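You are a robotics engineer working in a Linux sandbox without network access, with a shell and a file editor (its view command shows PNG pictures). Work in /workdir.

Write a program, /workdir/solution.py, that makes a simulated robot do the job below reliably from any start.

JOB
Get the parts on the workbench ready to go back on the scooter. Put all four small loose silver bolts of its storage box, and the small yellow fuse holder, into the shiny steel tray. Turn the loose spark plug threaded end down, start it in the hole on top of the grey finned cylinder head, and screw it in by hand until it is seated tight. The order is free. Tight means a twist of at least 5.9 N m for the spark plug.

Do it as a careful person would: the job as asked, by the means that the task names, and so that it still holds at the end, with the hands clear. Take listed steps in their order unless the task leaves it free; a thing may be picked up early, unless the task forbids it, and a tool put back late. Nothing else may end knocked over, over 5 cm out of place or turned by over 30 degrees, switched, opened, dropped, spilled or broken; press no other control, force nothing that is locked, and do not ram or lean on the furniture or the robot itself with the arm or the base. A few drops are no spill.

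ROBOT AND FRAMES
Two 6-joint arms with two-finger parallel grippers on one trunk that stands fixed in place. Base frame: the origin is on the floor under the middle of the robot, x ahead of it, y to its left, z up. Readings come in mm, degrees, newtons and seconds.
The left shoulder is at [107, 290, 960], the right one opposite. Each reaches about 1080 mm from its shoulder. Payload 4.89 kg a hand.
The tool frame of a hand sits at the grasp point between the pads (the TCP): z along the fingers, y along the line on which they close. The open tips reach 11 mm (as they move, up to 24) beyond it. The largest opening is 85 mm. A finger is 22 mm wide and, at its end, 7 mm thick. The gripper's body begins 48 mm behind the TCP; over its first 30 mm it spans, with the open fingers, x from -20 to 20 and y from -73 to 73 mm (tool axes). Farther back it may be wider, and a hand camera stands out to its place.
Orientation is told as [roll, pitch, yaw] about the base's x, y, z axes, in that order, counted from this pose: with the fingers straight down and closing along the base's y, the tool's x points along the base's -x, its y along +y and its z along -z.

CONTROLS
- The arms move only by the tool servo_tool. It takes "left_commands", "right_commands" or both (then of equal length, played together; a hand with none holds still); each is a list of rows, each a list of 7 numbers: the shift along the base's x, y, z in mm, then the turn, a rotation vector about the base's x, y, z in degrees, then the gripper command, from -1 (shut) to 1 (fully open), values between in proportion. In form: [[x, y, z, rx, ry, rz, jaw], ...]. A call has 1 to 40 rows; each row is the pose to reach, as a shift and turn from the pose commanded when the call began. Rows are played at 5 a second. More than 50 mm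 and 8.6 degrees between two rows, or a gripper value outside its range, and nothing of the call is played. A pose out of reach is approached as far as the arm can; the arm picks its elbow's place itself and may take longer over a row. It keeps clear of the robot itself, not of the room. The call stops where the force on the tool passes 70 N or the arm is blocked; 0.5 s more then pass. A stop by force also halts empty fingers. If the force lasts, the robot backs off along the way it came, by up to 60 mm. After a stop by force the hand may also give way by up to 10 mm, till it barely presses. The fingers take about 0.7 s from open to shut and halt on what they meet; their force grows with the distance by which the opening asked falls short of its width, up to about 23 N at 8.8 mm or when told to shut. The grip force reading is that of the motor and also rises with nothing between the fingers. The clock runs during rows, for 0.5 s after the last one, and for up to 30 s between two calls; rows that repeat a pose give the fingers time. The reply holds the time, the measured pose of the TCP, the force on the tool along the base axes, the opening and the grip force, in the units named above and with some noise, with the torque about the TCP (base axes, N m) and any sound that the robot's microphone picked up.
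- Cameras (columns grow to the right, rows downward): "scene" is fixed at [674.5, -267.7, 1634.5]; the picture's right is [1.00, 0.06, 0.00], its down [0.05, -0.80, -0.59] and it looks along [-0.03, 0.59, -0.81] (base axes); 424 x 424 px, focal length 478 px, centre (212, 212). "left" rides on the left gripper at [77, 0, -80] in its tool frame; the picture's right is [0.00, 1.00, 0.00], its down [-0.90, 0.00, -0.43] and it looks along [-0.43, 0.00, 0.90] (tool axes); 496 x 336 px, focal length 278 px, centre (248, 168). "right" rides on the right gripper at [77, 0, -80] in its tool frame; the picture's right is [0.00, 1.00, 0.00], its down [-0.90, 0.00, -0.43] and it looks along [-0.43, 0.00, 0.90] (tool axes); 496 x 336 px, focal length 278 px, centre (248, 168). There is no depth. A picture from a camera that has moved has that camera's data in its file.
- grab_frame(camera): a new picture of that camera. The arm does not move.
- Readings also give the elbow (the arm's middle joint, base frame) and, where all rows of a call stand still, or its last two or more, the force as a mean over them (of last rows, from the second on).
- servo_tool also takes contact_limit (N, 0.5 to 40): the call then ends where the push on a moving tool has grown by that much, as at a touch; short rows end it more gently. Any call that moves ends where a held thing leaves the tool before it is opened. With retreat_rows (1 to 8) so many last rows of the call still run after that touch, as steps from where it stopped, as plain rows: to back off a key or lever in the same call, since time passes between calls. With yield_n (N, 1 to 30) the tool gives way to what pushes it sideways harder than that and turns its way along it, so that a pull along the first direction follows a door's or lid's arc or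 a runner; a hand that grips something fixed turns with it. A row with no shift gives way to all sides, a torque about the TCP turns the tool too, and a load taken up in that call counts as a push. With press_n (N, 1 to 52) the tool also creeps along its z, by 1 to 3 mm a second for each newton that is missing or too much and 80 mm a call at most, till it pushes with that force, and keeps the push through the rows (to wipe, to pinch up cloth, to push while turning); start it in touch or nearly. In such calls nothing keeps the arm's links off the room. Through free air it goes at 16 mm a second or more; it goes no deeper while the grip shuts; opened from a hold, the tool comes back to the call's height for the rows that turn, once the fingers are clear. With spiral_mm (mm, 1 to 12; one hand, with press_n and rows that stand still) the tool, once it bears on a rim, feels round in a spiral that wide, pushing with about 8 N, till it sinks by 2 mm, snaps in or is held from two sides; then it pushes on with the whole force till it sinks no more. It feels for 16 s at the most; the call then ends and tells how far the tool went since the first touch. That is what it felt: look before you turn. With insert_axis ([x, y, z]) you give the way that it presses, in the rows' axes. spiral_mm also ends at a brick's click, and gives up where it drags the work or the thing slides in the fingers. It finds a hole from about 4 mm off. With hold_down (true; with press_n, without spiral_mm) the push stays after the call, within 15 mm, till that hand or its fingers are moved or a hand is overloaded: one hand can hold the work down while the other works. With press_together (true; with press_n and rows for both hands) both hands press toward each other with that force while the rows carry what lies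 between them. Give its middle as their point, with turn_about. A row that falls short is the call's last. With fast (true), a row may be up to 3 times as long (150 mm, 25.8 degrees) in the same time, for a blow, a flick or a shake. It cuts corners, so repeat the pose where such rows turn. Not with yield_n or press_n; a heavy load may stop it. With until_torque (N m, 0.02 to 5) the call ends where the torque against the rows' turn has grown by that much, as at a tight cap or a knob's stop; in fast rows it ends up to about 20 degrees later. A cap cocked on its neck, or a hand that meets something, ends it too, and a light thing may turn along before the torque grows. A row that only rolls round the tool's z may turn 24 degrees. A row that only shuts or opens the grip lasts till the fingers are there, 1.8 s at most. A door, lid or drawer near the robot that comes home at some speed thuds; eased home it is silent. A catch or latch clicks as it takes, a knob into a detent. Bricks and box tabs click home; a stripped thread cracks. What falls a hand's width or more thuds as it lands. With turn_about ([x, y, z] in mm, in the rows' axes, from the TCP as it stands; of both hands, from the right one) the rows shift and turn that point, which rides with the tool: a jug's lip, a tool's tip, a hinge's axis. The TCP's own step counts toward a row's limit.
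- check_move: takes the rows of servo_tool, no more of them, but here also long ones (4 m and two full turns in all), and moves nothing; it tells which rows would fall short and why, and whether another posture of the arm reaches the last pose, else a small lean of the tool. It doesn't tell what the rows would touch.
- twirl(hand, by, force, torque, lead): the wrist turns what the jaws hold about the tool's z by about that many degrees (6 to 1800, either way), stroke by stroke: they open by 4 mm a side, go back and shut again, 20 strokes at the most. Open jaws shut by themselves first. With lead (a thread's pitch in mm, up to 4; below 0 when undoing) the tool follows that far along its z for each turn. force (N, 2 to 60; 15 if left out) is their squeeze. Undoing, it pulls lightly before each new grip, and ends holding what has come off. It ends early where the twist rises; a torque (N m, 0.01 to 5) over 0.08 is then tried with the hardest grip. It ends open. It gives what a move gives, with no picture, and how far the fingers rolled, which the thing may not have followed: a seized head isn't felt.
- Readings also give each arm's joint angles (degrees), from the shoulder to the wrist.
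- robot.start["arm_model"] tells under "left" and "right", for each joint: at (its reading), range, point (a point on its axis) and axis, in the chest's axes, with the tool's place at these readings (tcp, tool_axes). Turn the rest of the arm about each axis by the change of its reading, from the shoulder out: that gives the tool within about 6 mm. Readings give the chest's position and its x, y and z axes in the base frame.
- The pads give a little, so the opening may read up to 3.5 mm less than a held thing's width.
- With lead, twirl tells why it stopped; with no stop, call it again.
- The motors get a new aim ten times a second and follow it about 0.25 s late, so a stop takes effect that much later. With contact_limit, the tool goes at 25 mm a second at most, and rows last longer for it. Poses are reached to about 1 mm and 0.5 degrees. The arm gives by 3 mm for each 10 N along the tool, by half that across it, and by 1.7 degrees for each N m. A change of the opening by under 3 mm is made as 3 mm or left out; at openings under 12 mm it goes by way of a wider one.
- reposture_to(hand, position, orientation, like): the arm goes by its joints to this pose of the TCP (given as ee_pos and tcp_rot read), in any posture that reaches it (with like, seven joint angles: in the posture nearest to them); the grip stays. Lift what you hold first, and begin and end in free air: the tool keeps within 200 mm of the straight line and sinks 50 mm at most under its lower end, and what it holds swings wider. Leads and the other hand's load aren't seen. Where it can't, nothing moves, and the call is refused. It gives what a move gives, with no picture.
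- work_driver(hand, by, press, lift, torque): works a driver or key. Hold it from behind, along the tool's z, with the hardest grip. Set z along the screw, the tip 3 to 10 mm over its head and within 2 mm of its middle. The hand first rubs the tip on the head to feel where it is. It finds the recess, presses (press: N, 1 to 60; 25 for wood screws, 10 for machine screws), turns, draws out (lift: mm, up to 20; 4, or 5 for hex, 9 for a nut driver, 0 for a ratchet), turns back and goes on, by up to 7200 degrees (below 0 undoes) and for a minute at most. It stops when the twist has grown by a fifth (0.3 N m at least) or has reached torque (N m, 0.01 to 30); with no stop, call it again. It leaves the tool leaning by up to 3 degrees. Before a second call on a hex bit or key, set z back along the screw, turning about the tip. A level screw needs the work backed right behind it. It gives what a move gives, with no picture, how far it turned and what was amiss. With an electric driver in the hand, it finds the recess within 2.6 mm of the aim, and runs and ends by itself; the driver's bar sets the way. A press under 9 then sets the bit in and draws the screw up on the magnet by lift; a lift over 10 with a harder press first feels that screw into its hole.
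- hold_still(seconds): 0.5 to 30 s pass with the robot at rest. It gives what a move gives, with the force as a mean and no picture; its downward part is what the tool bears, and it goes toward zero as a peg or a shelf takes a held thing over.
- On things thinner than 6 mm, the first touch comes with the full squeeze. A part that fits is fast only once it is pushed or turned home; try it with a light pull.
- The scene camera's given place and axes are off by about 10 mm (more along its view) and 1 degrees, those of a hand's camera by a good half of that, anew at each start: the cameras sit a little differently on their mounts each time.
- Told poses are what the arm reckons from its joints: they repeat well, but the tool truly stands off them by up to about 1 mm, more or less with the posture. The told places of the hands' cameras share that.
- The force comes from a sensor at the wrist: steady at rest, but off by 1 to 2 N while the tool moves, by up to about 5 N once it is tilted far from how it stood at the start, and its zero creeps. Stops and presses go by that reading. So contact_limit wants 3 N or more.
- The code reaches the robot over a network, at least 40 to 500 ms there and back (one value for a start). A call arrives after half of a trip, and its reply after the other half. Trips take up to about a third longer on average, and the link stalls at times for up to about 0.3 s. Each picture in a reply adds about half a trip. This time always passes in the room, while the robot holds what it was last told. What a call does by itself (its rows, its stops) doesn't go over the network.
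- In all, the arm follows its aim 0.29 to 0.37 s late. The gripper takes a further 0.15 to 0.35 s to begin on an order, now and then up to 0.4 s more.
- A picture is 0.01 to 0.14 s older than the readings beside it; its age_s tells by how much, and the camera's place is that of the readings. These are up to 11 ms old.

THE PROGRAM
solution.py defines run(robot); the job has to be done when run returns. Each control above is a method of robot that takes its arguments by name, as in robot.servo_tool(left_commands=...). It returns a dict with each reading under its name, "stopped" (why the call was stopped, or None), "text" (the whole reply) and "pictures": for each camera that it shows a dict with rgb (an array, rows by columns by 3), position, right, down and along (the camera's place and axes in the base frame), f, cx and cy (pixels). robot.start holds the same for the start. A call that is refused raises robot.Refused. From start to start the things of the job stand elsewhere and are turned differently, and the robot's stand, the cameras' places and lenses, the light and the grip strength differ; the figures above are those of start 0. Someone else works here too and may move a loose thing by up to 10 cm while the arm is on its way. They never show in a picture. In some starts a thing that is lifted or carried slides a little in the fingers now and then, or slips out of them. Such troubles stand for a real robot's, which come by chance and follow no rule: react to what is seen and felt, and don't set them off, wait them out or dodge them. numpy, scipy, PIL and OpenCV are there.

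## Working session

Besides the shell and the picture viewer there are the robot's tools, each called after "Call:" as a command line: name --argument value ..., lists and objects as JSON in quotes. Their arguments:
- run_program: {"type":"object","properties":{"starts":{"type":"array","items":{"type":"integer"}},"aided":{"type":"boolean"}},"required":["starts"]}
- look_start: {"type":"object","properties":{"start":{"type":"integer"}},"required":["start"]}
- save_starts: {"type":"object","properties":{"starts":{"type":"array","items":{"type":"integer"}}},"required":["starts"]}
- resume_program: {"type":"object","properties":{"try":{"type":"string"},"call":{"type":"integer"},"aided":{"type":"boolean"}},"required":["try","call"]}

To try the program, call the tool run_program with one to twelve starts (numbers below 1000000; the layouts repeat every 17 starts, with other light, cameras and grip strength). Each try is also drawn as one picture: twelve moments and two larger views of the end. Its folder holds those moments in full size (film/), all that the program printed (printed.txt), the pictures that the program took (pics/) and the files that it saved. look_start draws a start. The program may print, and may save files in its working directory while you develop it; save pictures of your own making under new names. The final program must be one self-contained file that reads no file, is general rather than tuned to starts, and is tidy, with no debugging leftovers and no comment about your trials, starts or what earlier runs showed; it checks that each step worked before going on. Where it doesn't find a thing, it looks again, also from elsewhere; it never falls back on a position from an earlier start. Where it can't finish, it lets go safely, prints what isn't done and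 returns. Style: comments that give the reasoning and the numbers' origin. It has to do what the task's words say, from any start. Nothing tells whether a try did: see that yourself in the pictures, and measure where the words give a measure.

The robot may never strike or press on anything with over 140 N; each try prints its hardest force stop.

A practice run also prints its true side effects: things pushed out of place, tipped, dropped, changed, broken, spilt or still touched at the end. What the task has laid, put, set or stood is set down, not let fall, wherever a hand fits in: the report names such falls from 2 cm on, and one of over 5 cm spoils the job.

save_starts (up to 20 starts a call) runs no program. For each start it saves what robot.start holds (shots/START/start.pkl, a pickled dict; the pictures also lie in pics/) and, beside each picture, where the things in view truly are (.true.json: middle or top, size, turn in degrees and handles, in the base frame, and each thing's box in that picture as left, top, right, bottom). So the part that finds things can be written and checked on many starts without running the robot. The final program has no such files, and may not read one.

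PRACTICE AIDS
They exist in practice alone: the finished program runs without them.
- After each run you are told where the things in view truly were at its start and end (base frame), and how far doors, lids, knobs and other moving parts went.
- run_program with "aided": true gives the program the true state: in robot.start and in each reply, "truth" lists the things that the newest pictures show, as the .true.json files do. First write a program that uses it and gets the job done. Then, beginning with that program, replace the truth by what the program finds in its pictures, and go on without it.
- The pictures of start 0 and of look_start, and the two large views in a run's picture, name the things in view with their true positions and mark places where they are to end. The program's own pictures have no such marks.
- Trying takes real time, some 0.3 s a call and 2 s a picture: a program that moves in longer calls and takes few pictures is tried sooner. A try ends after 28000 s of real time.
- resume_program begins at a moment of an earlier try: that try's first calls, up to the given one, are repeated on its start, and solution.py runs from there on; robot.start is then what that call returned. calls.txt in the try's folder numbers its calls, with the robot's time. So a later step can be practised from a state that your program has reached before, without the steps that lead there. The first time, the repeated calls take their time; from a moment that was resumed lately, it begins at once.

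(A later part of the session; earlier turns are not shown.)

```bash
cd /workdir && sed -n 1480,1700p final.py; cat devtail.txt; cat build.py
```

```text
    across, forces = unit(np.cross(arm.R[:, 2], UP)), []
    for shift in 5, -10, 5:
        arm.play([np.r_[shift * across, 0, 0, 0]] * 3)
        forces.append(arm.force @ across)
    return mouth() < 35 and forces[1] - forces[0] > 1.8


def fit_socket(work, hold, centre, corners):
    """Sets the spanner on the plug, its T bar along the hexagon's corners, and lets go. Returns the hold's yaw."""
    arm, options = work.arm, []
    for yaw in corners + np.arange(30, 360, 60):
        # The hand has to get there again when the spanner has turned by some 20 degrees.
        poses = [upright(hold, centre + height * UP, yaw - turned) for turned, height in ((0, 52 + SLIDE), (0, 0), (25, 0), (25, 52 + SLIDE))]
        options.append(Option(abs(wrap(yaw - 10 - bearing(centre - arm.chain.base))) / 15, arm, 40, poses))
    option = work.choose(options)
    if option is None:
        raise Trouble("the hand has no room to set the spanner on the plug")
    above, R = option.poses[0]
    stand_up(work, hold, (above, R))
    try:
        if not lower_socket(arm, hold, centre, above, R):
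            arm.move(at(arm.p, above[2]), arm.R)
            raise Trouble("the socket does not go over the plug")
    except Lost as lost:
        print(f"Over the plug, {lost}")                         # it has most likely dropped onto it, as the twist will show
    # If it still stands on the hexagon's corners, it sinks by its own weight once it is turned.
    yaw, arm.load = yaw_of(hold, arm.R), None
    arm.grip(40)
    work.fix("standing spanner", centre)
    arm.go(arm.p - 70 * arm.R[:, 2], arm.R)
    return yaw


def lever(work, centre, yaw):
    """Turns the T bar with the flanks of the open fingers, as a pure couple. Returns the twist reached and the spanner's new yaw."""
    middle, options = centre + (MOUTH - BAR - 2) * UP, []
    for arm, lean, back in product(work.arms, (0, 6, 12), (0, 180)):
        # The fingers start 45 degrees off the bar and meet it at 20; the plug is tight some 15 degrees later.
        R = attitude(yaw + back + 45, lean * heading(bearing(centre - arm.chain.base) + 30))
        poses = [(middle + 45 * UP, R), (middle + 45 * UP, turn(-85 * UP) @ R)]
        options.append(Option(lean + np.linalg.norm(centre - arm.chain.base) / 100, arm, 85, poses))
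    option = work.choose(options)
    if option is None:
        raise Trouble("no arm reaches the spanner's T bar")
    arm, (above, R) = option.arm, option.poses[0]
    arm.opening = 85
    work.travel(above, R)
    arm.go(above, R, within=1)
    if arm.feel(middle, R, step=5):
        arm.go(above, R)
        raise Trouble("the fingers do not get past the T bar")
    arm.rest()
    free, twist, asked = arm.moment[2], 0.0, 0
    while twist < AIM and asked < 80:
        # Arm and seat together take up at most 0.6 N m for each degree that is asked.
        step = np.clip((AIM - twist) / 0.6, 0.8, 6)
        if arm.play([[0, 0, 0, 0, 0, -step / 2]] + [[0, 0, 0, 0, 0, -step]] * 3):
            break
        twist, asked = arm.moment[2] - free, asked + step
    yaw += min(wrap(bearing(arm.R[:, 1]) - bearing(R[:, 1])) + 25, 0)
    arm.play([[0, 0, 0, 0, 0, 3 * k] for k in range(1, 10)])
    arm.move(above, R)
    return twist, yaw


def pull_spanner(work, arm, hold, centre, yaw):
    """Takes the spanner off the plug."""
    work.use(arm)
    p, R = upright(hold, centre, yaw)
    arm.opening = 40
    work.travel(p - 130 * R[:, 2], R)
    arm.go(p - 40 * R[:, 2], R, within=1)
    arm.feel(p, R, step=8, limit=5)
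    if 9 < arm.grip(0) < 15:
        arm.load = np.vstack([hold.foot + (SPANNER_OUTLINE + [slid - MOUTH, 0, 0]) @ hold.axes.T for slid in (0, SLIDE)])
        with suppress(Lost):                                    # it then sinks back onto the plug
            if not arm.feel(p + (52 + SLIDE) * UP, R, step=3, limit=20):
                return work.fix("standing spanner", None)
    arm.load = None
    arm.grip(40)
    arm.go(arm.p - 130 * R[:, 2], R)
    raise Trouble("the spanner does not come off the plug")


class Tightening:
    """The fingers slip over the hexagon at about 0.5 N m, so the last few degrees are turned with the hand spanner."""

    def __init__(self, centre, corners):
        self.centre, self.corners = centre, corners
        self.twist = 0.0
        self.home = None                # where the spanner lay at first
        self.standing = None            # the arm, hold and yaw with which it was left on the plug

    def advance(self, work):
        """Goes on from wherever the spanner is, till the plug is tight and the spanner back in its place."""
        if work.room.all("spanner") or not self.standing:
            spanner, self.standing = work.known("spanner"), None
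            self.home = self.home or spanner
            work.fix("standing spanner", None)
            # Half of the 5 cm and 30 degrees by which it may be out of place.
            if self.twist >= TIGHT and np.linalg.norm(spanner.point - self.home.point) < 25 and abs(wrap(spanner.yaw - self.home.yaw)) < 15:
                return
            hold = take_spanner(work, self.home)
            if self.twist < TIGHT:
                self.standing = work.arm, hold, fit_socket(work, hold, self.centre, self.corners)
        if self.standing:
            arm, hold, yaw = self.standing
            for _ in range(3):
                if self.twist < AIM:
                    twist, yaw = lever(work, self.centre, yaw)
                    self.twist, self.standing, self.corners = max(twist, self.twist), (arm, hold, yaw), yaw + 90
            # The same hold lays it on the same side. It is now taken 5 mm deeper, by which it will sink onto the bench.
            hold = hold._replace(foot=hold.foot - 5 * np.cross(hold.axes[:, 0], [0, 1, 0]))
            pull_spanner(work, arm, hold, self.centre, yaw)
            self.standing = None
        lay_spanner(work, hold, self.home)
        if self.twist < TIGHT:
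            raise Trouble(f"the twist rose to {self.twist:.1f} N m only")


def fit_plug(work):
    """Starts the plug, screws it down with the fingers and tightens it. Returns what is not done."""
    undone, last = "the plug is not started in its hole", None
    try:
        hole = persist(work, start_plug)
        undone = "the plug is not screwed down"
        last = Tightening(*persist(work, run_down, hole, tries=2))
        undone = "the plug is not tight"
        persist(work, last.advance)
    except Trouble:
        return ["the spanner is not back in its place" if last and last.twist >= TIGHT else undone]
    print(f"The plug is tight with {last.twist:.1f} N m.")
    return []


def stand_clear(work):
    if work.arm:
        work.park(work.arm)
    return []


def run(robot):
    work, undone = Workplace(robot), []
    # The plug comes first: should it slip out and land in the tray, that is still empty.
    for aim, step in ("fitting the plug", fit_plug), ("filling the tray", tidy_up), ("clearing the hands", stand_clear):
        try:
            if work.room is None:
                work.survey()
            undone += step(work)
        except (Trouble, robot.Refused) as trouble:
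            undone.append(f"{aim}, as {trouble}")
            work.let_go()
    print("Not done: " + "; ".join(undone) if undone else "The job is done.")


# ---- dev only
import sys; sys.path.insert(0,'/workdir')
from devlog import Spy,log,trace,short,traceback,truth
class _G:
    def __getattr__(s,k): return globals()[k]
    def __setattr__(s,k,v): globals()[k]=v
trace(Workplace,'examine','pick','set_down','let_go')
trace(_G(),'sight_hole','plug_top','find_corners','start_thread','lay_plug_out','stand_up','fit_socket','lever','pull_spanner','lay_spanner','stow','tidy_up','run_down')
_survey=Workplace.survey
def _s(w):
    _survey(w); log('survey',w.bench,[(k,short(f)) for k,f in w.room.things])
Workplace.survey=_s
_run,_print=run,print
def print(*a): log('PRINT',*a); _print(*a)
def run(robot):
    try: _run(Spy(robot))
    except Exception: log(traceback.format_exc()); raise
    log('END')
"""python build.py [dev]: joins src/*.py into solution.py (final) or writes the logging driver"""
import glob,re,sys
parts=[open(p).read() for p in sorted(glob.glob('/workdir/src/[a-z]_*.py'))]
body=[re.sub(r'^(from|import) .*\n','',s,flags=re.M).strip('\n') for s in parts]
text=open('/workdir/src/head.txt').read()+'\n'+'\n\n\n'.join(body)+'\n'
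open('/workdir/final.py','w').write(text)
if sys.argv[1:]==['dev']: text+=open('/workdir/devtail.txt').read()
open('/workdir/solution.py','w').write(text)
```

```bash
cd /workdir && python build.py dev && cat sm.sh lg.sh && free -m && df -h /workdir | tail -1
```

```text
#!/bin/bash
# one-line summaries of runs
for d in /workdir/runs/$1*; do echo "== $(basename $d) $(tail -1 $d/log.txt | cut -c1-20)"; grep -a "PRINT\|Error\|heard" $d/log.txt | cut -c1-170 | head -${2:-12}; done
#!/bin/bash
# short log of a run
grep -v "stopped: stopped\|PRINT\|let_go\| stow .*-> None\|examine  tray" /workdir/runs/$1*/log.txt | sed -e "s/'//g" -e 's/  */ /g' -e 's/ \[[0-9]*s\]$//' | awk '{ if ($3=="survey") print substr($0,1,'${2:-520}'); else print substr($0,1,200)}'
               total        used        free      shared  buff/cache   available
Mem:            3984         345        3484          13         382        3638
Swap:              0           0           0
/dev/vda        252G  5.2G   77G   7% /
```

Call:
run_program --starts '[54,56,63,64,65,66,67,68,69,70]' --aided true

```text
start 54: the program ran to its end; ended at 913 s after 501 calls; force stops 0; side effects: none; picture: runs/047_start54/film.png
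truly, at the start (base frame, mm): box bolt middle [500.0, -257.0, 807.0], turned -93.0 degrees; parts tray middle [600.0, -170.0, 812.0], turned -90.0 degrees; box bolt middle [470.0, -177.0, 807.0], turned -96.0 degrees; box bolt middle [702.0, -153.0, 811.0], turned -160.0 degrees; box bolt middle [532.0, 227.0, 811.0], turned -22.0 degrees; fuse holder middle [454.0, -57.0, 806.0], turned -23.0 degrees; cylinder head middle [800.0, -80.0, 849.0], turned -90.0 degrees; drive case cover middle [700.0, 169.0, 813.0], turned -90.0 degrees; 8 mm T-wrench middle [715.0, -352.0, 806.0], turned 0.0 degrees; scooter battery middle [820.0, -300.0, 850.0], turned -15.0 degrees; spark plug middle [566.0, -20.0, 808.0], turned -90.0 degrees; plug spanner middle [890.0, 207.0, 811.0], turned 0.0 degrees
truly, at the end (base frame, mm): box bolt middle [617.0, -128.0, 811.0], turned -1.0 degrees; parts tray middle [600.0, -170.0, 812.0], turned -90.0 degrees; box bolt middle [619.0, -212.0, 811.0], turned 180.0 degrees; box bolt middle [580.0, -213.0, 815.0], turned -169.0 degrees; box bolt middle [617.0, -171.0, 815.0], turned -77.0 degrees; fuse holder middle [584.0, -147.0, 810.0], turned 89.0 degrees; cylinder head middle [800.0, -80.0, 849.0], turned -90.0 degrees
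truly, parts that move: left bench drawer slides from 0 (shut) to 340 (open) mm: 0 at the start, 0 to 0 on the way, 0 at the end
The plug is tight with 7.8 N m.
With the fuse: the fingers closed to 0 mm at [433. -50. 827.]
The job is done.

start 56: the program ran to its end; ended at 979 s after 481 calls; force stops 0; side effects: none; picture: runs/047_start56/film.png
truly, at the start (base frame, mm): box bolt middle [400.0, -57.0, 807.0], turned -93.0 degrees; parts tray middle [411.0, -168.0, 812.0], turned 25.0 degrees; box bolt middle [370.0, 23.0, 807.0], turned -96.0 degrees; box bolt middle [308.0, 92.0, 811.0], turned 159.0 degrees; box bolt middle [409.0, 20.0, 811.0], turned -148.0 degrees; fuse holder middle [370.0, 161.0, 806.0], turned -171.0 degrees; cylinder head middle [700.0, 120.0, 849.0], turned -90.0 degrees; drive case cover middle [600.0, 369.0, 813.0], turned -90.0 degrees; scooter battery middle [720.0, -100.0, 850.0], turned -15.0 degrees; 8 mm T-wrench middle [615.0, -152.0, 806.0], turned 0.0 degrees; spark plug middle [466.0, 180.0, 808.0], turned -90.0 degrees; plug spanner middle [790.0, 407.0, 811.0], turned 0.0 degrees; air box lid middle [930.0, -170.0, 871.0], turned -90.0 degrees
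truly, at the end (base frame, mm): box bolt middle [363.0, -170.0, 811.0], turned 25.0 degrees; parts tray middle [411.0, -168.0, 812.0], turned 25.0 degrees; box bolt middle [457.0, -165.0, 811.0], turned -152.0 degrees; box bolt middle [419.0, -188.0, 815.0], turned -149.0 degrees; box bolt middle [380.0, -201.0, 815.0], turned 108.0 degrees; fuse holder middle [421.0, -144.0, 810.0], turned -155.0 degrees; cylinder head middle [700.0, 120.0, 849.0], turned -90.0 degrees; drive case cover middle [600.0, 369.0, 813.0], turned -90.0 degrees
truly, parts that move: left bench drawer slides from 0 (shut) to 340 (open) mm: 0 at the start, 0 to 0 on the way, 0 at the end
The plug is tight with 7.5 N m.
The job is done.

start 63: the program ran to its end; ended at 885 s after 482 calls; force stops 0; side effects: none; picture: runs/047_start63/film.png
truly, at the start (base frame, mm): box bolt middle [747.0, -111.0, 807.0], turned -48.0 degrees; parts tray middle [757.0, 21.0, 812.0], turned -45.0 degrees; box bolt middle [669.0, -75.0, 807.0], turned -51.0 degrees; box bolt middle [639.0, -132.0, 811.0], turned 145.0 degrees; box bolt middle [514.0, -2.0, 811.0], turned -23.0 degrees; fuse holder middle [466.0, 64.0, 806.0], turned 9.0 degrees; cylinder head middle [834.0, 226.0, 849.0], turned -45.0 degrees; drive case cover middle [588.0, 332.0, 813.0], turned -45.0 degrees; plug spanner middle [695.0, 493.0, 811.0], turned 45.0 degrees; spark plug middle [626.0, 103.0, 808.0], turned -45.0 degrees; motor oil bottle middle [778.0, 651.0, 911.0], turned -35.0 degrees; funnel middle [877.0, 523.0, 862.0], turned -45.0 degrees
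truly, at the end (base frame, mm): box bolt middle [773.0, -18.0, 811.0], turned -134.0 degrees; parts tray middle [757.0, 21.0, 812.0], turned -45.0 degrees; box bolt middle [801.0, 5.0, 811.0], turned 137.0 degrees; box bolt middle [736.0, 63.0, 815.0], turned -129.0 degrees; box bolt middle [766.0, 32.0, 815.0], turned 67.0 degrees; fuse holder middle [729.0, 22.0, 810.0], turned -45.0 degrees; cylinder head middle [834.0, 226.0, 849.0], turned -45.0 degrees; drive case cover middle [588.0, 332.0, 813.0], turned -45.0 degrees
truly, parts that move: left bench drawer slides from 0 (shut) to 340 (open) mm: 0 at the start, 0 to 0 on the way, 0 at the end
The plug is tight with 7.5 N m.
The job is done.

start 64: the program ran to its end; ended at 914 s after 479 calls; force stops 0; side effects: none; picture: runs/047_start64/film.png
truly, at the start (base frame, mm): box bolt middle [550.0, -307.0, 807.0], turned -93.0 degrees; parts tray middle [650.0, -220.0, 812.0], turned -90.0 degrees; box bolt middle [520.0, -227.0, 807.0], turned -96.0 degrees; box bolt middle [652.0, -5.0, 811.0], turned -148.0 degrees; box bolt middle [523.0, 142.0, 811.0], turned 111.0 degrees; fuse holder middle [451.0, -286.0, 806.0], turned -2.0 degrees; cylinder head middle [850.0, -130.0, 849.0], turned -90.0 degrees; spark plug middle [616.0, -70.0, 808.0], turned -90.0 degrees; drive case cover middle [750.0, 119.0, 813.0], turned -90.0 degrees; 8 mm T-wrench middle [765.0, -402.0, 806.0], turned 0.0 degrees; scooter battery middle [870.0, -350.0, 850.0], turned -15.0 degrees
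truly, at the end (base frame, mm): box bolt middle [670.0, -263.0, 811.0], turned -179.0 degrees; parts tray middle [650.0, -220.0, 812.0], turned -90.0 degrees; box bolt middle [632.0, -262.0, 811.0], turned 0.0 degrees; box bolt middle [667.0, -178.0, 815.0], turned 177.0 degrees; box bolt middle [666.0, -222.0, 815.0], turned 45.0 degrees; fuse holder middle [633.0, -197.0, 810.0], turned 90.0 degrees; cylinder head middle [850.0, -130.0, 849.0], turned -90.0 degrees
truly, parts that move: left bench drawer slides from 0 (shut) to 340 (open) mm: 0 at the start, 0 to 0 on the way, 0 at the end; right bench drawer slides from 0 (shut) to 340 (open) mm: 0 at the start, 0 to 0 on the way, 0 at the end
The plug is tight with 7.2 N m.
The job is done.

start 65: the program ran to its end; ended at 933 s after 525 calls; force stops 0; side effects: none; picture: runs/047_start65/film.png
truly, at the start (base frame, mm): box bolt middle [450.0, -7.0, 807.0], turned -93.0 degrees; parts tray middle [550.0, 80.0, 812.0], turned -90.0 degrees; box bolt middle [420.0, 73.0, 807.0], turned -96.0 degrees; box bolt middle [508.0, -30.0, 811.0], turned 130.0 degrees; box bolt middle [441.0, 273.0, 811.0], turned 37.0 degrees; fuse holder middle [360.0, 204.0, 806.0], turned -1.0 degrees; cylinder head middle [750.0, 170.0, 849.0], turned -90.0 degrees; drive case cover middle [650.0, 419.0, 813.0], turned -90.0 degrees; 8 mm T-wrench middle [665.0, -102.0, 806.0], turned 0.0 degrees; spark plug middle [516.0, 230.0, 808.0], turned -90.0 degrees; scooter battery middle [770.0, -50.0, 850.0], turned -15.0 degrees; plug spanner middle [840.0, 457.0, 811.0], turned 0.0 degrees
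truly, at the end (base frame, mm): box bolt middle [567.0, 39.0, 811.0], turned 0.0 degrees; parts tray middle [550.0, 80.0, 812.0], turned -90.0 degrees; box bolt middle [535.0, 39.0, 810.0], turned -140.0 degrees; box bolt middle [567.0, 125.0, 815.0], turned 116.0 degrees; box bolt middle [564.0, 80.0, 815.0], turned 56.0 degrees; fuse holder middle [532.0, 99.0, 810.0], turned -89.0 degrees; cylinder head middle [750.0, 170.0, 849.0], turned -90.0 degrees
truly, parts that move: left bench drawer slides from 0 (shut) to 340 (open) mm: 0 at the start, 0 to 0 on the way, 0 at the end
The plug is tight with 7.8 N m.
With the fuse: the fingers closed to 0 mm at [339. 205. 826.]
The job is done.

start 66: the program ran to its end; ended at 1103 s after 566 calls; force stops 0; side effects: none; picture: runs/047_start66/film.png
truly, at the start (base frame, mm): box bolt middle [400.0, 43.0, 807.0], turned -93.0 degrees; parts tray middle [500.0, 130.0, 812.0], turned -90.0 degrees; box bolt middle [370.0, 123.0, 807.0], turned -96.0 degrees; box bolt middle [422.0, 122.0, 811.0], turned -5.0 degrees; box bolt middle [604.0, 249.0, 811.0], turned 89.0 degrees; fuse holder middle [353.0, 267.0, 806.0], turned 42.0 degrees; cylinder head middle [700.0, 220.0, 849.0], turned -90.0 degrees; 8 mm T-wrench middle [615.0, -52.0, 806.0], turned 0.0 degrees; scooter battery middle [720.0, 0.0, 850.0], turned -15.0 degrees; spark plug middle [466.0, 280.0, 808.0], turned -90.0 degrees; drive case cover middle [600.0, 469.0, 813.0], turned -90.0 degrees; air box lid middle [930.0, -70.0, 871.0], turned -90.0 degrees
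truly, at the end (base frame, mm): box bolt middle [519.0, 174.0, 811.0], turned -178.0 degrees; parts tray middle [500.0, 130.0, 812.0], turned -90.0 degrees; box bolt middle [519.0, 86.0, 811.0], turned 92.0 degrees; box bolt middle [479.0, 89.0, 815.0], turned -9.0 degrees; box bolt middle [514.0, 130.0, 815.0], turned 105.0 degrees; fuse holder middle [481.0, 155.0, 810.0], turned 90.0 degrees; cylinder head middle [700.0, 220.0, 849.0], turned -90.0 degrees; drive case cover middle [600.0, 469.0, 813.0], turned -90.0 degrees
truly, parts that move: left bench drawer slides from 0 (shut) to 340 (open) mm: 0 at the start, 0 to 0 on the way, 0 at the end
The plug is tight with 7.7 N m.
The job is done.

start 67: the program ran to its end; ended at 1011 s after 506 calls; force stops 0; side effects: none; picture: runs/047_start67/film.png
truly, at the start (base frame, mm): box bolt middle [400.0, -257.0, 807.0], turned -93.0 degrees; parts tray middle [481.0, -109.0, 812.0], turned -5.0 degrees; box bolt middle [370.0, -177.0, 807.0], turned -96.0 degrees; box bolt middle [390.0, 33.0, 811.0], turned -148.0 degrees; box bolt middle [461.0, 293.0, 811.0], turned -62.0 degrees; fuse holder middle [376.0, 113.0, 806.0], turned -165.0 degrees; cylinder head middle [700.0, -80.0, 849.0], turned -90.0 degrees; drive case cover middle [600.0, 169.0, 813.0], turned -90.0 degrees; scooter battery middle [720.0, -300.0, 850.0], turned -15.0 degrees; 8 mm T-wrench middle [615.0, -352.0, 806.0], turned 0.0 degrees; spark plug middle [466.0, -20.0, 808.0], turned -90.0 degrees; plug spanner middle [790.0, 207.0, 811.0], turned 0.0 degrees; air box lid middle [930.0, -370.0, 871.0], turned -90.0 degrees
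truly, at the end (base frame, mm): box bolt middle [438.0, -86.0, 811.0], turned -5.0 degrees; parts tray middle [481.0, -109.0, 812.0], turned -5.0 degrees; box bolt middle [521.0, -129.0, 811.0], turned 175.0 degrees; box bolt middle [523.0, -97.0, 815.0], turned -119.0 degrees; box bolt middle [483.0, -92.0, 815.0], turned -151.0 degrees; fuse holder middle [457.0, -125.0, 810.0], turned 175.0 degrees; cylinder head middle [700.0, -80.0, 849.0], turned -90.0 degrees; 8 mm T-wrench middle [615.0, -352.0, 806.0], turned 0.0 degrees
truly, parts that move: left bench drawer slides from 0 (shut) to 340 (open) mm: 0 at the start, 0 to 0 on the way, 0 at the end
The plug is tight with 7.5 N m.
The job is done.

start 68: the program ran to its end; ended at 902 s after 510 calls; force stops 0; side effects: none; picture: runs/047_start68/film.png
truly, at the start (base frame, mm): box bolt middle [818.0, 31.0, 807.0], turned -48.0 degrees; parts tray middle [827.0, 163.0, 812.0], turned -45.0 degrees; box bolt middle [740.0, 66.0, 807.0], turned -51.0 degrees; box bolt middle [650.0, 39.0, 811.0], turned 18.0 degrees; box bolt middle [598.0, 143.0, 811.0], turned 109.0 degrees; fuse holder middle [812.0, 321.0, 806.0], turned -2.0 degrees; cylinder head middle [905.0, 368.0, 849.0], turned -45.0 degrees; drive case cover middle [658.0, 473.0, 813.0], turned -45.0 degrees; spark plug middle [697.0, 245.0, 808.0], turned -45.0 degrees
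truly, at the end (base frame, mm): box bolt middle [868.0, 148.0, 811.0], turned -45.0 degrees; parts tray middle [827.0, 163.0, 812.0], turned -45.0 degrees; box bolt middle [838.0, 119.0, 810.0], turned 33.0 degrees; box bolt middle [839.0, 177.0, 810.0], turned -176.0 degrees; box bolt middle [807.0, 204.0, 815.0], turned 179.0 degrees; fuse holder middle [798.0, 166.0, 810.0], turned 136.0 degrees; cylinder head middle [905.0, 368.0, 849.0], turned -45.0 degrees
truly, parts that move: left bench drawer slides from 0 (shut) to 340 (open) mm: 0 at the start, 0 to 0 on the way, 0 at the end; right bench drawer slides from 0 (shut) to 340 (open) mm: 0 at the start, 0 to 0 on the way, 0 at the end
The plug is tight with 7.3 N m.
With the bolt: the fingers closed to 0 mm at [653.  37. 827.]
The job is done.

start 69: the program ran to its end; ended at 846 s after 507 calls; force stops 0; side effects: none; picture: runs/047_start69/film.png
truly, at the start (base frame, mm): box bolt middle [450.0, -107.0, 807.0], turned -93.0 degrees; parts tray middle [550.0, -20.0, 812.0], turned -90.0 degrees; box bolt middle [420.0, -27.0, 807.0], turned -96.0 degrees; box bolt middle [331.0, 251.0, 811.0], turned 37.0 degrees; box bolt middle [356.0, 1.0, 811.0], turned -106.0 degrees; fuse holder middle [517.0, 269.0, 806.0], turned 89.0 degrees; cylinder head middle [750.0, 70.0, 849.0], turned -90.0 degrees; 8 mm T-wrench middle [665.0, -202.0, 806.0], turned 0.0 degrees; scooter battery middle [770.0, -150.0, 850.0], turned -15.0 degrees; drive case cover middle [650.0, 319.0, 813.0], turned -90.0 degrees; spark plug middle [516.0, 130.0, 808.0], turned -90.0 degrees
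truly, at the end (base frame, mm): box bolt middle [570.0, -62.0, 811.0], turned -78.0 degrees; parts tray middle [550.0, -20.0, 812.0], turned -90.0 degrees; box bolt middle [533.0, -62.0, 811.0], turned -90.0 degrees; box bolt middle [567.0, -19.0, 810.0], turned 99.0 degrees; box bolt middle [569.0, 18.0, 815.0], turned -81.0 degrees; fuse holder middle [533.0, 0.0, 810.0], turned 89.0 degrees; cylinder head middle [750.0, 70.0, 849.0], turned -90.0 degrees
truly, parts that move: left bench drawer slides from 0 (shut) to 340 (open) mm: 0 at the start, 0 to 0 on the way, 0 at the end
The plug is tight with 7.4 N m.
With the bolt: the fingers closed to 0 mm at [334. 249. 827.]
The job is done.

start 70: the program ran to its end; ended at 838 s after 485 calls; force stops 0; side effects: none; picture: runs/047_start70/film.png
truly, at the start (base frame, mm): box bolt middle [450.0, -207.0, 807.0], turned -93.0 degrees; parts tray middle [550.0, -120.0, 812.0], turned -90.0 degrees; box bolt middle [420.0, -127.0, 807.0], turned -96.0 degrees; box bolt middle [532.0, 63.0, 811.0], turned -63.0 degrees; box bolt middle [523.0, 240.0, 811.0], turned -26.0 degrees; fuse holder middle [362.0, 91.0, 806.0], turned -15.0 degrees; cylinder head middle [750.0, -30.0, 849.0], turned -90.0 degrees; drive case cover middle [650.0, 219.0, 813.0], turned -90.0 degrees; spark plug middle [516.0, 30.0, 808.0], turned -90.0 degrees; 8 mm T-wrench middle [665.0, -302.0, 806.0], turned 0.0 degrees; plug spanner middle [840.0, 257.0, 811.0], turned 0.0 degrees; scooter battery middle [770.0, -250.0, 850.0], turned -15.0 degrees
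truly, at the end (base frame, mm): box bolt middle [570.0, -162.0, 811.0], turned -90.0 degrees; parts tray middle [550.0, -120.0, 812.0], turned -90.0 degrees; box bolt middle [534.0, -161.0, 811.0], turned -179.0 degrees; box bolt middle [568.0, -81.0, 815.0], turned -17.0 degrees; box bolt middle [566.0, -121.0, 815.0], turned -3.0 degrees; fuse holder middle [532.0, -102.0, 810.0], turned -90.0 degrees; cylinder head middle [750.0, -30.0, 849.0], turned -90.0 degrees
truly, parts that move: left bench drawer slides from 0 (shut) to 340 (open) mm: 0 at the start, 0 to 0 on the way, 0 at the end
The plug is tight with 7.7 N m.
The job is done.
```

View /workdir/runs/047_start63/film.png

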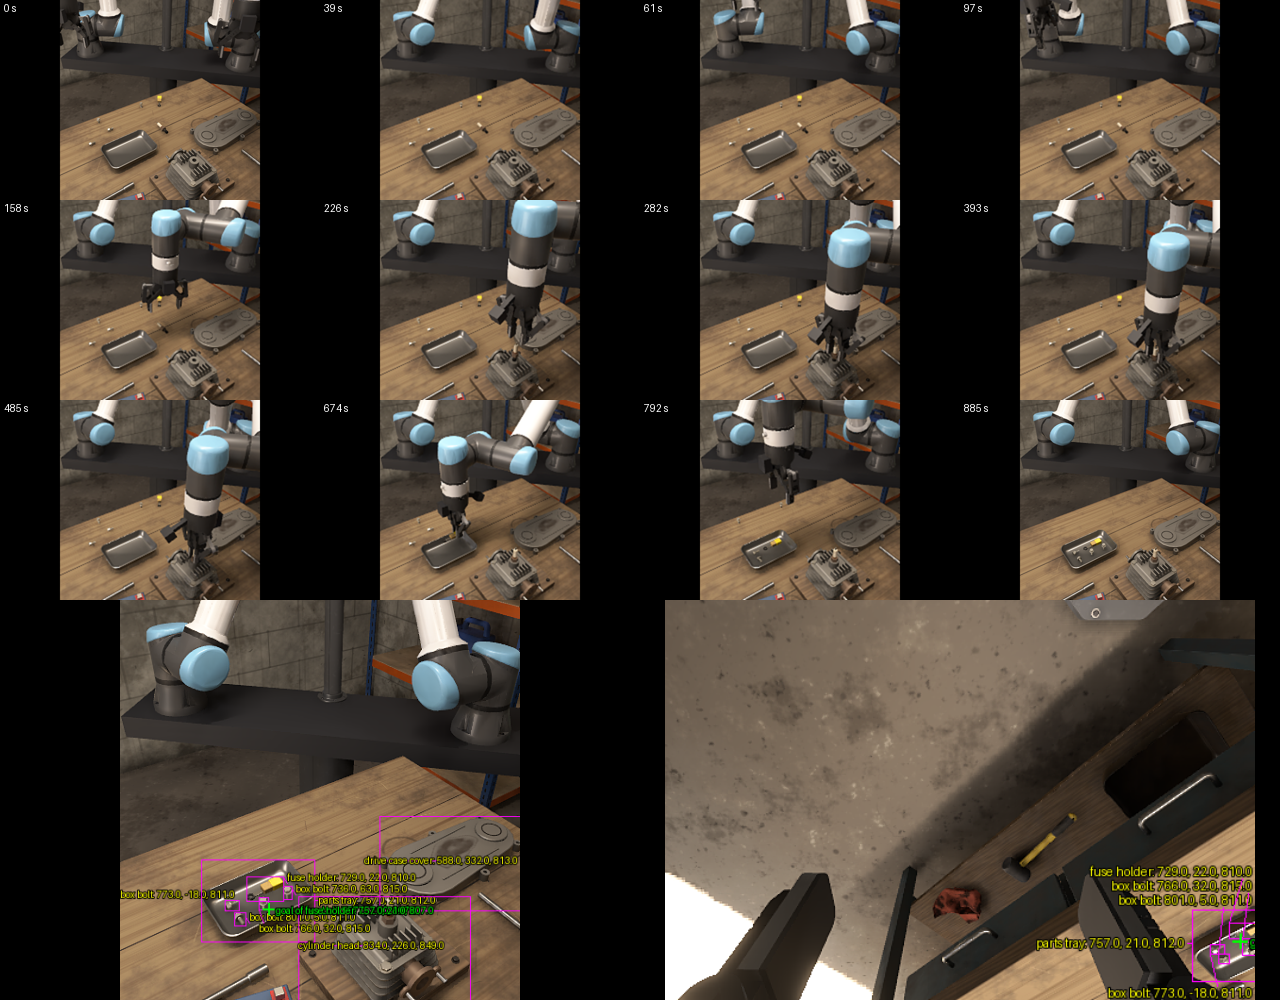

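```bash
cd /workdir && ./lg.sh 047_start63 300 | head -70; cat devlog.py
```

```text
 96.8 #71 survey 799.5949513215053 [(head, F(1.15 [833. 226.5 897.6] 45)), (tray, F(0.96 [754. 20.5 824.6] 134)), (spanner, F(1.20 [695. 492.5 810.6] 134)), (fuse, F(1.03 [450. 61.5 809.6] 9)), (plug, F(1.10 [626. 104. 808.6] 47)), (bolt, F(0.90 [670.2 -76.5 808.6] 133)), (bolt, F(0.91 [ 746.7 -111.
 151.8 #86 sight_hole (,,) [833. 226.5 897.6] -> ([833.5 226.6 897.9],0.2)
 160.7 #91 examine plug F(1.10 [626. 104. 808.6] 47) -> F(1.17 [627. 105. 808.6] 46)
 177.8 #99 pick Opt(8.0 left 30 [609.5 86.9 824.7] yaw -134 lean [31.3 32.4]) (8,13) -> None
 189.5 #105 stand_up Hold([70.6 -0.3 70.8] [28.5 -0. 53.4]) ([816.1 224.7 980.5],) -> None
 205.0 #113 start_thread [833.5 226.6 897.6] Hold([70.6 -0.3 70.8] [28.5 -0. 53.4]) -> True
 226.1 #124 plug_top [833.5 226.6 897.6] -> 962.7
 370.7 #189 plug_top [834.3 226.4 897.6] -> 952.5
 493.3 #252 find_corners -> 111.2
 505.7 #258 plug_top [834.2 226.4 897.6] -> 944.6
 505.7 #258 run_down [833.5 226.6 897.6] -> ([834.2 226.4 897.6],111.2)
 518.8 #267 examine spanner F(1.20 [695. 492.5 810.6] 134) -> F(1.16 [693. 493.5 810.6] 135)
 537.0 #279 pick Opt(0.0 left 24 [707.2 470.8 831.2] yaw -42 lean [-9.9 30. ]) (9,15) -> None
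 552.5 #286 stand_up Hold([91.6 0.4 40.1] [83.7 0. 60.5]) ([ 816.3 213.8 1068.6],) -> None
 568.6 #295 fit_socket Hold([91.6 0.4 40.1] [83.7 0. 60.5]) [834.2 226.4 897.6] 111.2 -> 21.5
 602.0 #314 lever [834.2 226.4 897.6] 21.5 -> (7.5,6.0)
 621.3 #322 pull_spanner Hold([91.6 0.4 40.1] [85.7 0. 55.9]) [834.2 226.4 897.6] 6.0 -> None
 644.8 #333 set_down [696.4 464.6 824.7] -> True
 644.8 #333 lay_spanner Hold([91.6 0.4 40.1] [85.7 0. 55.9]) F(1.20 [695. 492.5 810.6] 134) -> None
 660.3 #343 examine fuse F(1.03 [450. 61.5 809.6] 9) -> F(1.04 [450. 61.5 809.6] 10)
 670.5 #349 pick Opt(0.3 left 38 [444.1 60.5 825.7] yaw 10 lean [0. 0.]) (4,25) -> None
 684.1 #359 set_down [713.2 38. 829.1] 6 -> True
 714.6 #375 examine bolt F(0.91 [ 746.7 -111.2 808.6] 135) -> F(1.00 [ 748.4 -111.9 808.6] 135)
 723.5 #381 pick Opt(0.3 right 36 [ 748.4 -111.9 825.7] yaw -45 lean [0. 0.]) (4,25) -> None
 736.5 #391 set_down [773.4 -20.9 830. ] 6 -> True
 761.0 #404 examine bolt F(0.90 [670.2 -76.5 808.6] 133) -> F(1.00 [670.1 -76. 808.6] 134)
 771.0 #410 pick Opt(0.0 left 36 [670.1 -76. 825.7] yaw -46 lean [0. 0.]) (4,25) -> None
 785.3 #420 set_down [798.4 4.8 830.1] 6 -> True
 800.5 #430 examine bolt F(0.88 [ 639.7 -132.8 808.6] None) -> F(1.00 [ 640.9 -133.1 808.6] None)
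 810.9 #437 pick Opt(0.0 left 36 [ 640.9 -133.1 825.7] yaw -44 lean [0. 0.]) (4,25) -> None
 826.5 #448 set_down [738.4 64.6 829.8] 6 -> True
 841.8 #457 examine bolt F(0.84 [512.4 -1.6 808.6] None) -> F(1.00 [516. -4. 808.6] None)
 851.1 #463 pick Opt(0.0 left 36 [516. -4. 825.7] yaw -43 lean [0. 0.]) (4,25) -> None
 865.5 #473 set_down [768.2 33.5 829.9] 6 -> True
 872.4 #478 tidy_up -> ()
 884.4 #482 END
"""dev only: logs calls of the job's methods with their results"""
import sys,time,pickle,traceback,numpy as np
sys.path.insert(0,'/workdir/src')
np.set_printoptions(precision=1,suppress=True,linewidth=200)
OUT=open('log.txt','w'); REC=open('rec.pkl','wb'); STATE={'clock':0,'truth':{}, 'n':0}
def log(*a): print('%6.1f #%d'%(STATE['clock'],STATE['n']),*a,file=OUT,flush=True)
class Spy:
    def __init__(s,robot): s.r=robot; s.start=robot.start; s.Refused=robot.Refused; s.note(robot.start); pickle.dump(('start',{},robot.start),REC)
    def note(s,rep):
        STATE['clock']=rep.get('clock',STATE['clock']); STATE['rep']=rep
        T=rep.get('truth') or []
        for name in {t['name'] for t in T}: STATE['truth'][name]=[t for t in T if t['name']==name]
        if rep.get('stopped'): log('   stopped:',rep['stopped'][:70])
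        for l in rep.get('text','').split('\n'):
            if 'sound' in l.lower() or 'heard' in l.lower(): log('   ',l[:150])
    def __getattr__(s,name):
        f=getattr(s.r,name)
        def g(**k):
            rep=f(**k); STATE['n']+=1; s.note(rep); pickle.dump((name,k,rep),REC); REC.flush(); return rep
        return g
def short(x):
    if hasattr(x,'_fields') and 'poses' in x._fields:
        from a_motion import yaw_and_lean
        y,l=yaw_and_lean(x.poses[0][1]); return f'Opt({x.cost:.1f} {x.arm.side} {x.opening:.0f} {x.poses[0][0]} yaw {y:.0f} lean {l[:2]})'
    if hasattr(x,'_fields') and 'foot' in x._fields: return f'Hold({x.axes[:,0]*100} {x.foot})'
    if hasattr(x,'_fields') and 'score' not in x._fields: return 'shape%d'%x.radius
    if hasattr(x,'_fields'): return f'F({x.score:.2f} {x.point} {x.yaw if x.yaw is None else round(x.yaw)})'
    if isinstance(x,np.ndarray): return str(x) if x.size<=3 else ''
    if isinstance(x,(tuple,list)): return '('+','.join(short(v) for v in x[:6])+')'
    if isinstance(x,(str,int,bool,type(None))): return str(x)
    if isinstance(x,float): return '%.1f'%x
    return ''
def trace(owner,*names):
    for name in names:
        def make(f,name):
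            def g(*a,**k):
                t=time.process_time()
                try: r=f(*a,**k)
                except Exception as e: log(name,' '.join(short(x) for x in a),'!!',type(e).__name__,e); raise
                log(name,' '.join(short(x) for x in a),'->',short(r),'[%.0fs]'%(time.process_time()-t)); return r
            return g
        setattr(owner,name,make(getattr(owner,name),name))
def truth(name): return [(t['centre'],t['yaw'],t['tilt']) for t in STATE['truth'].get(name,[])]
```

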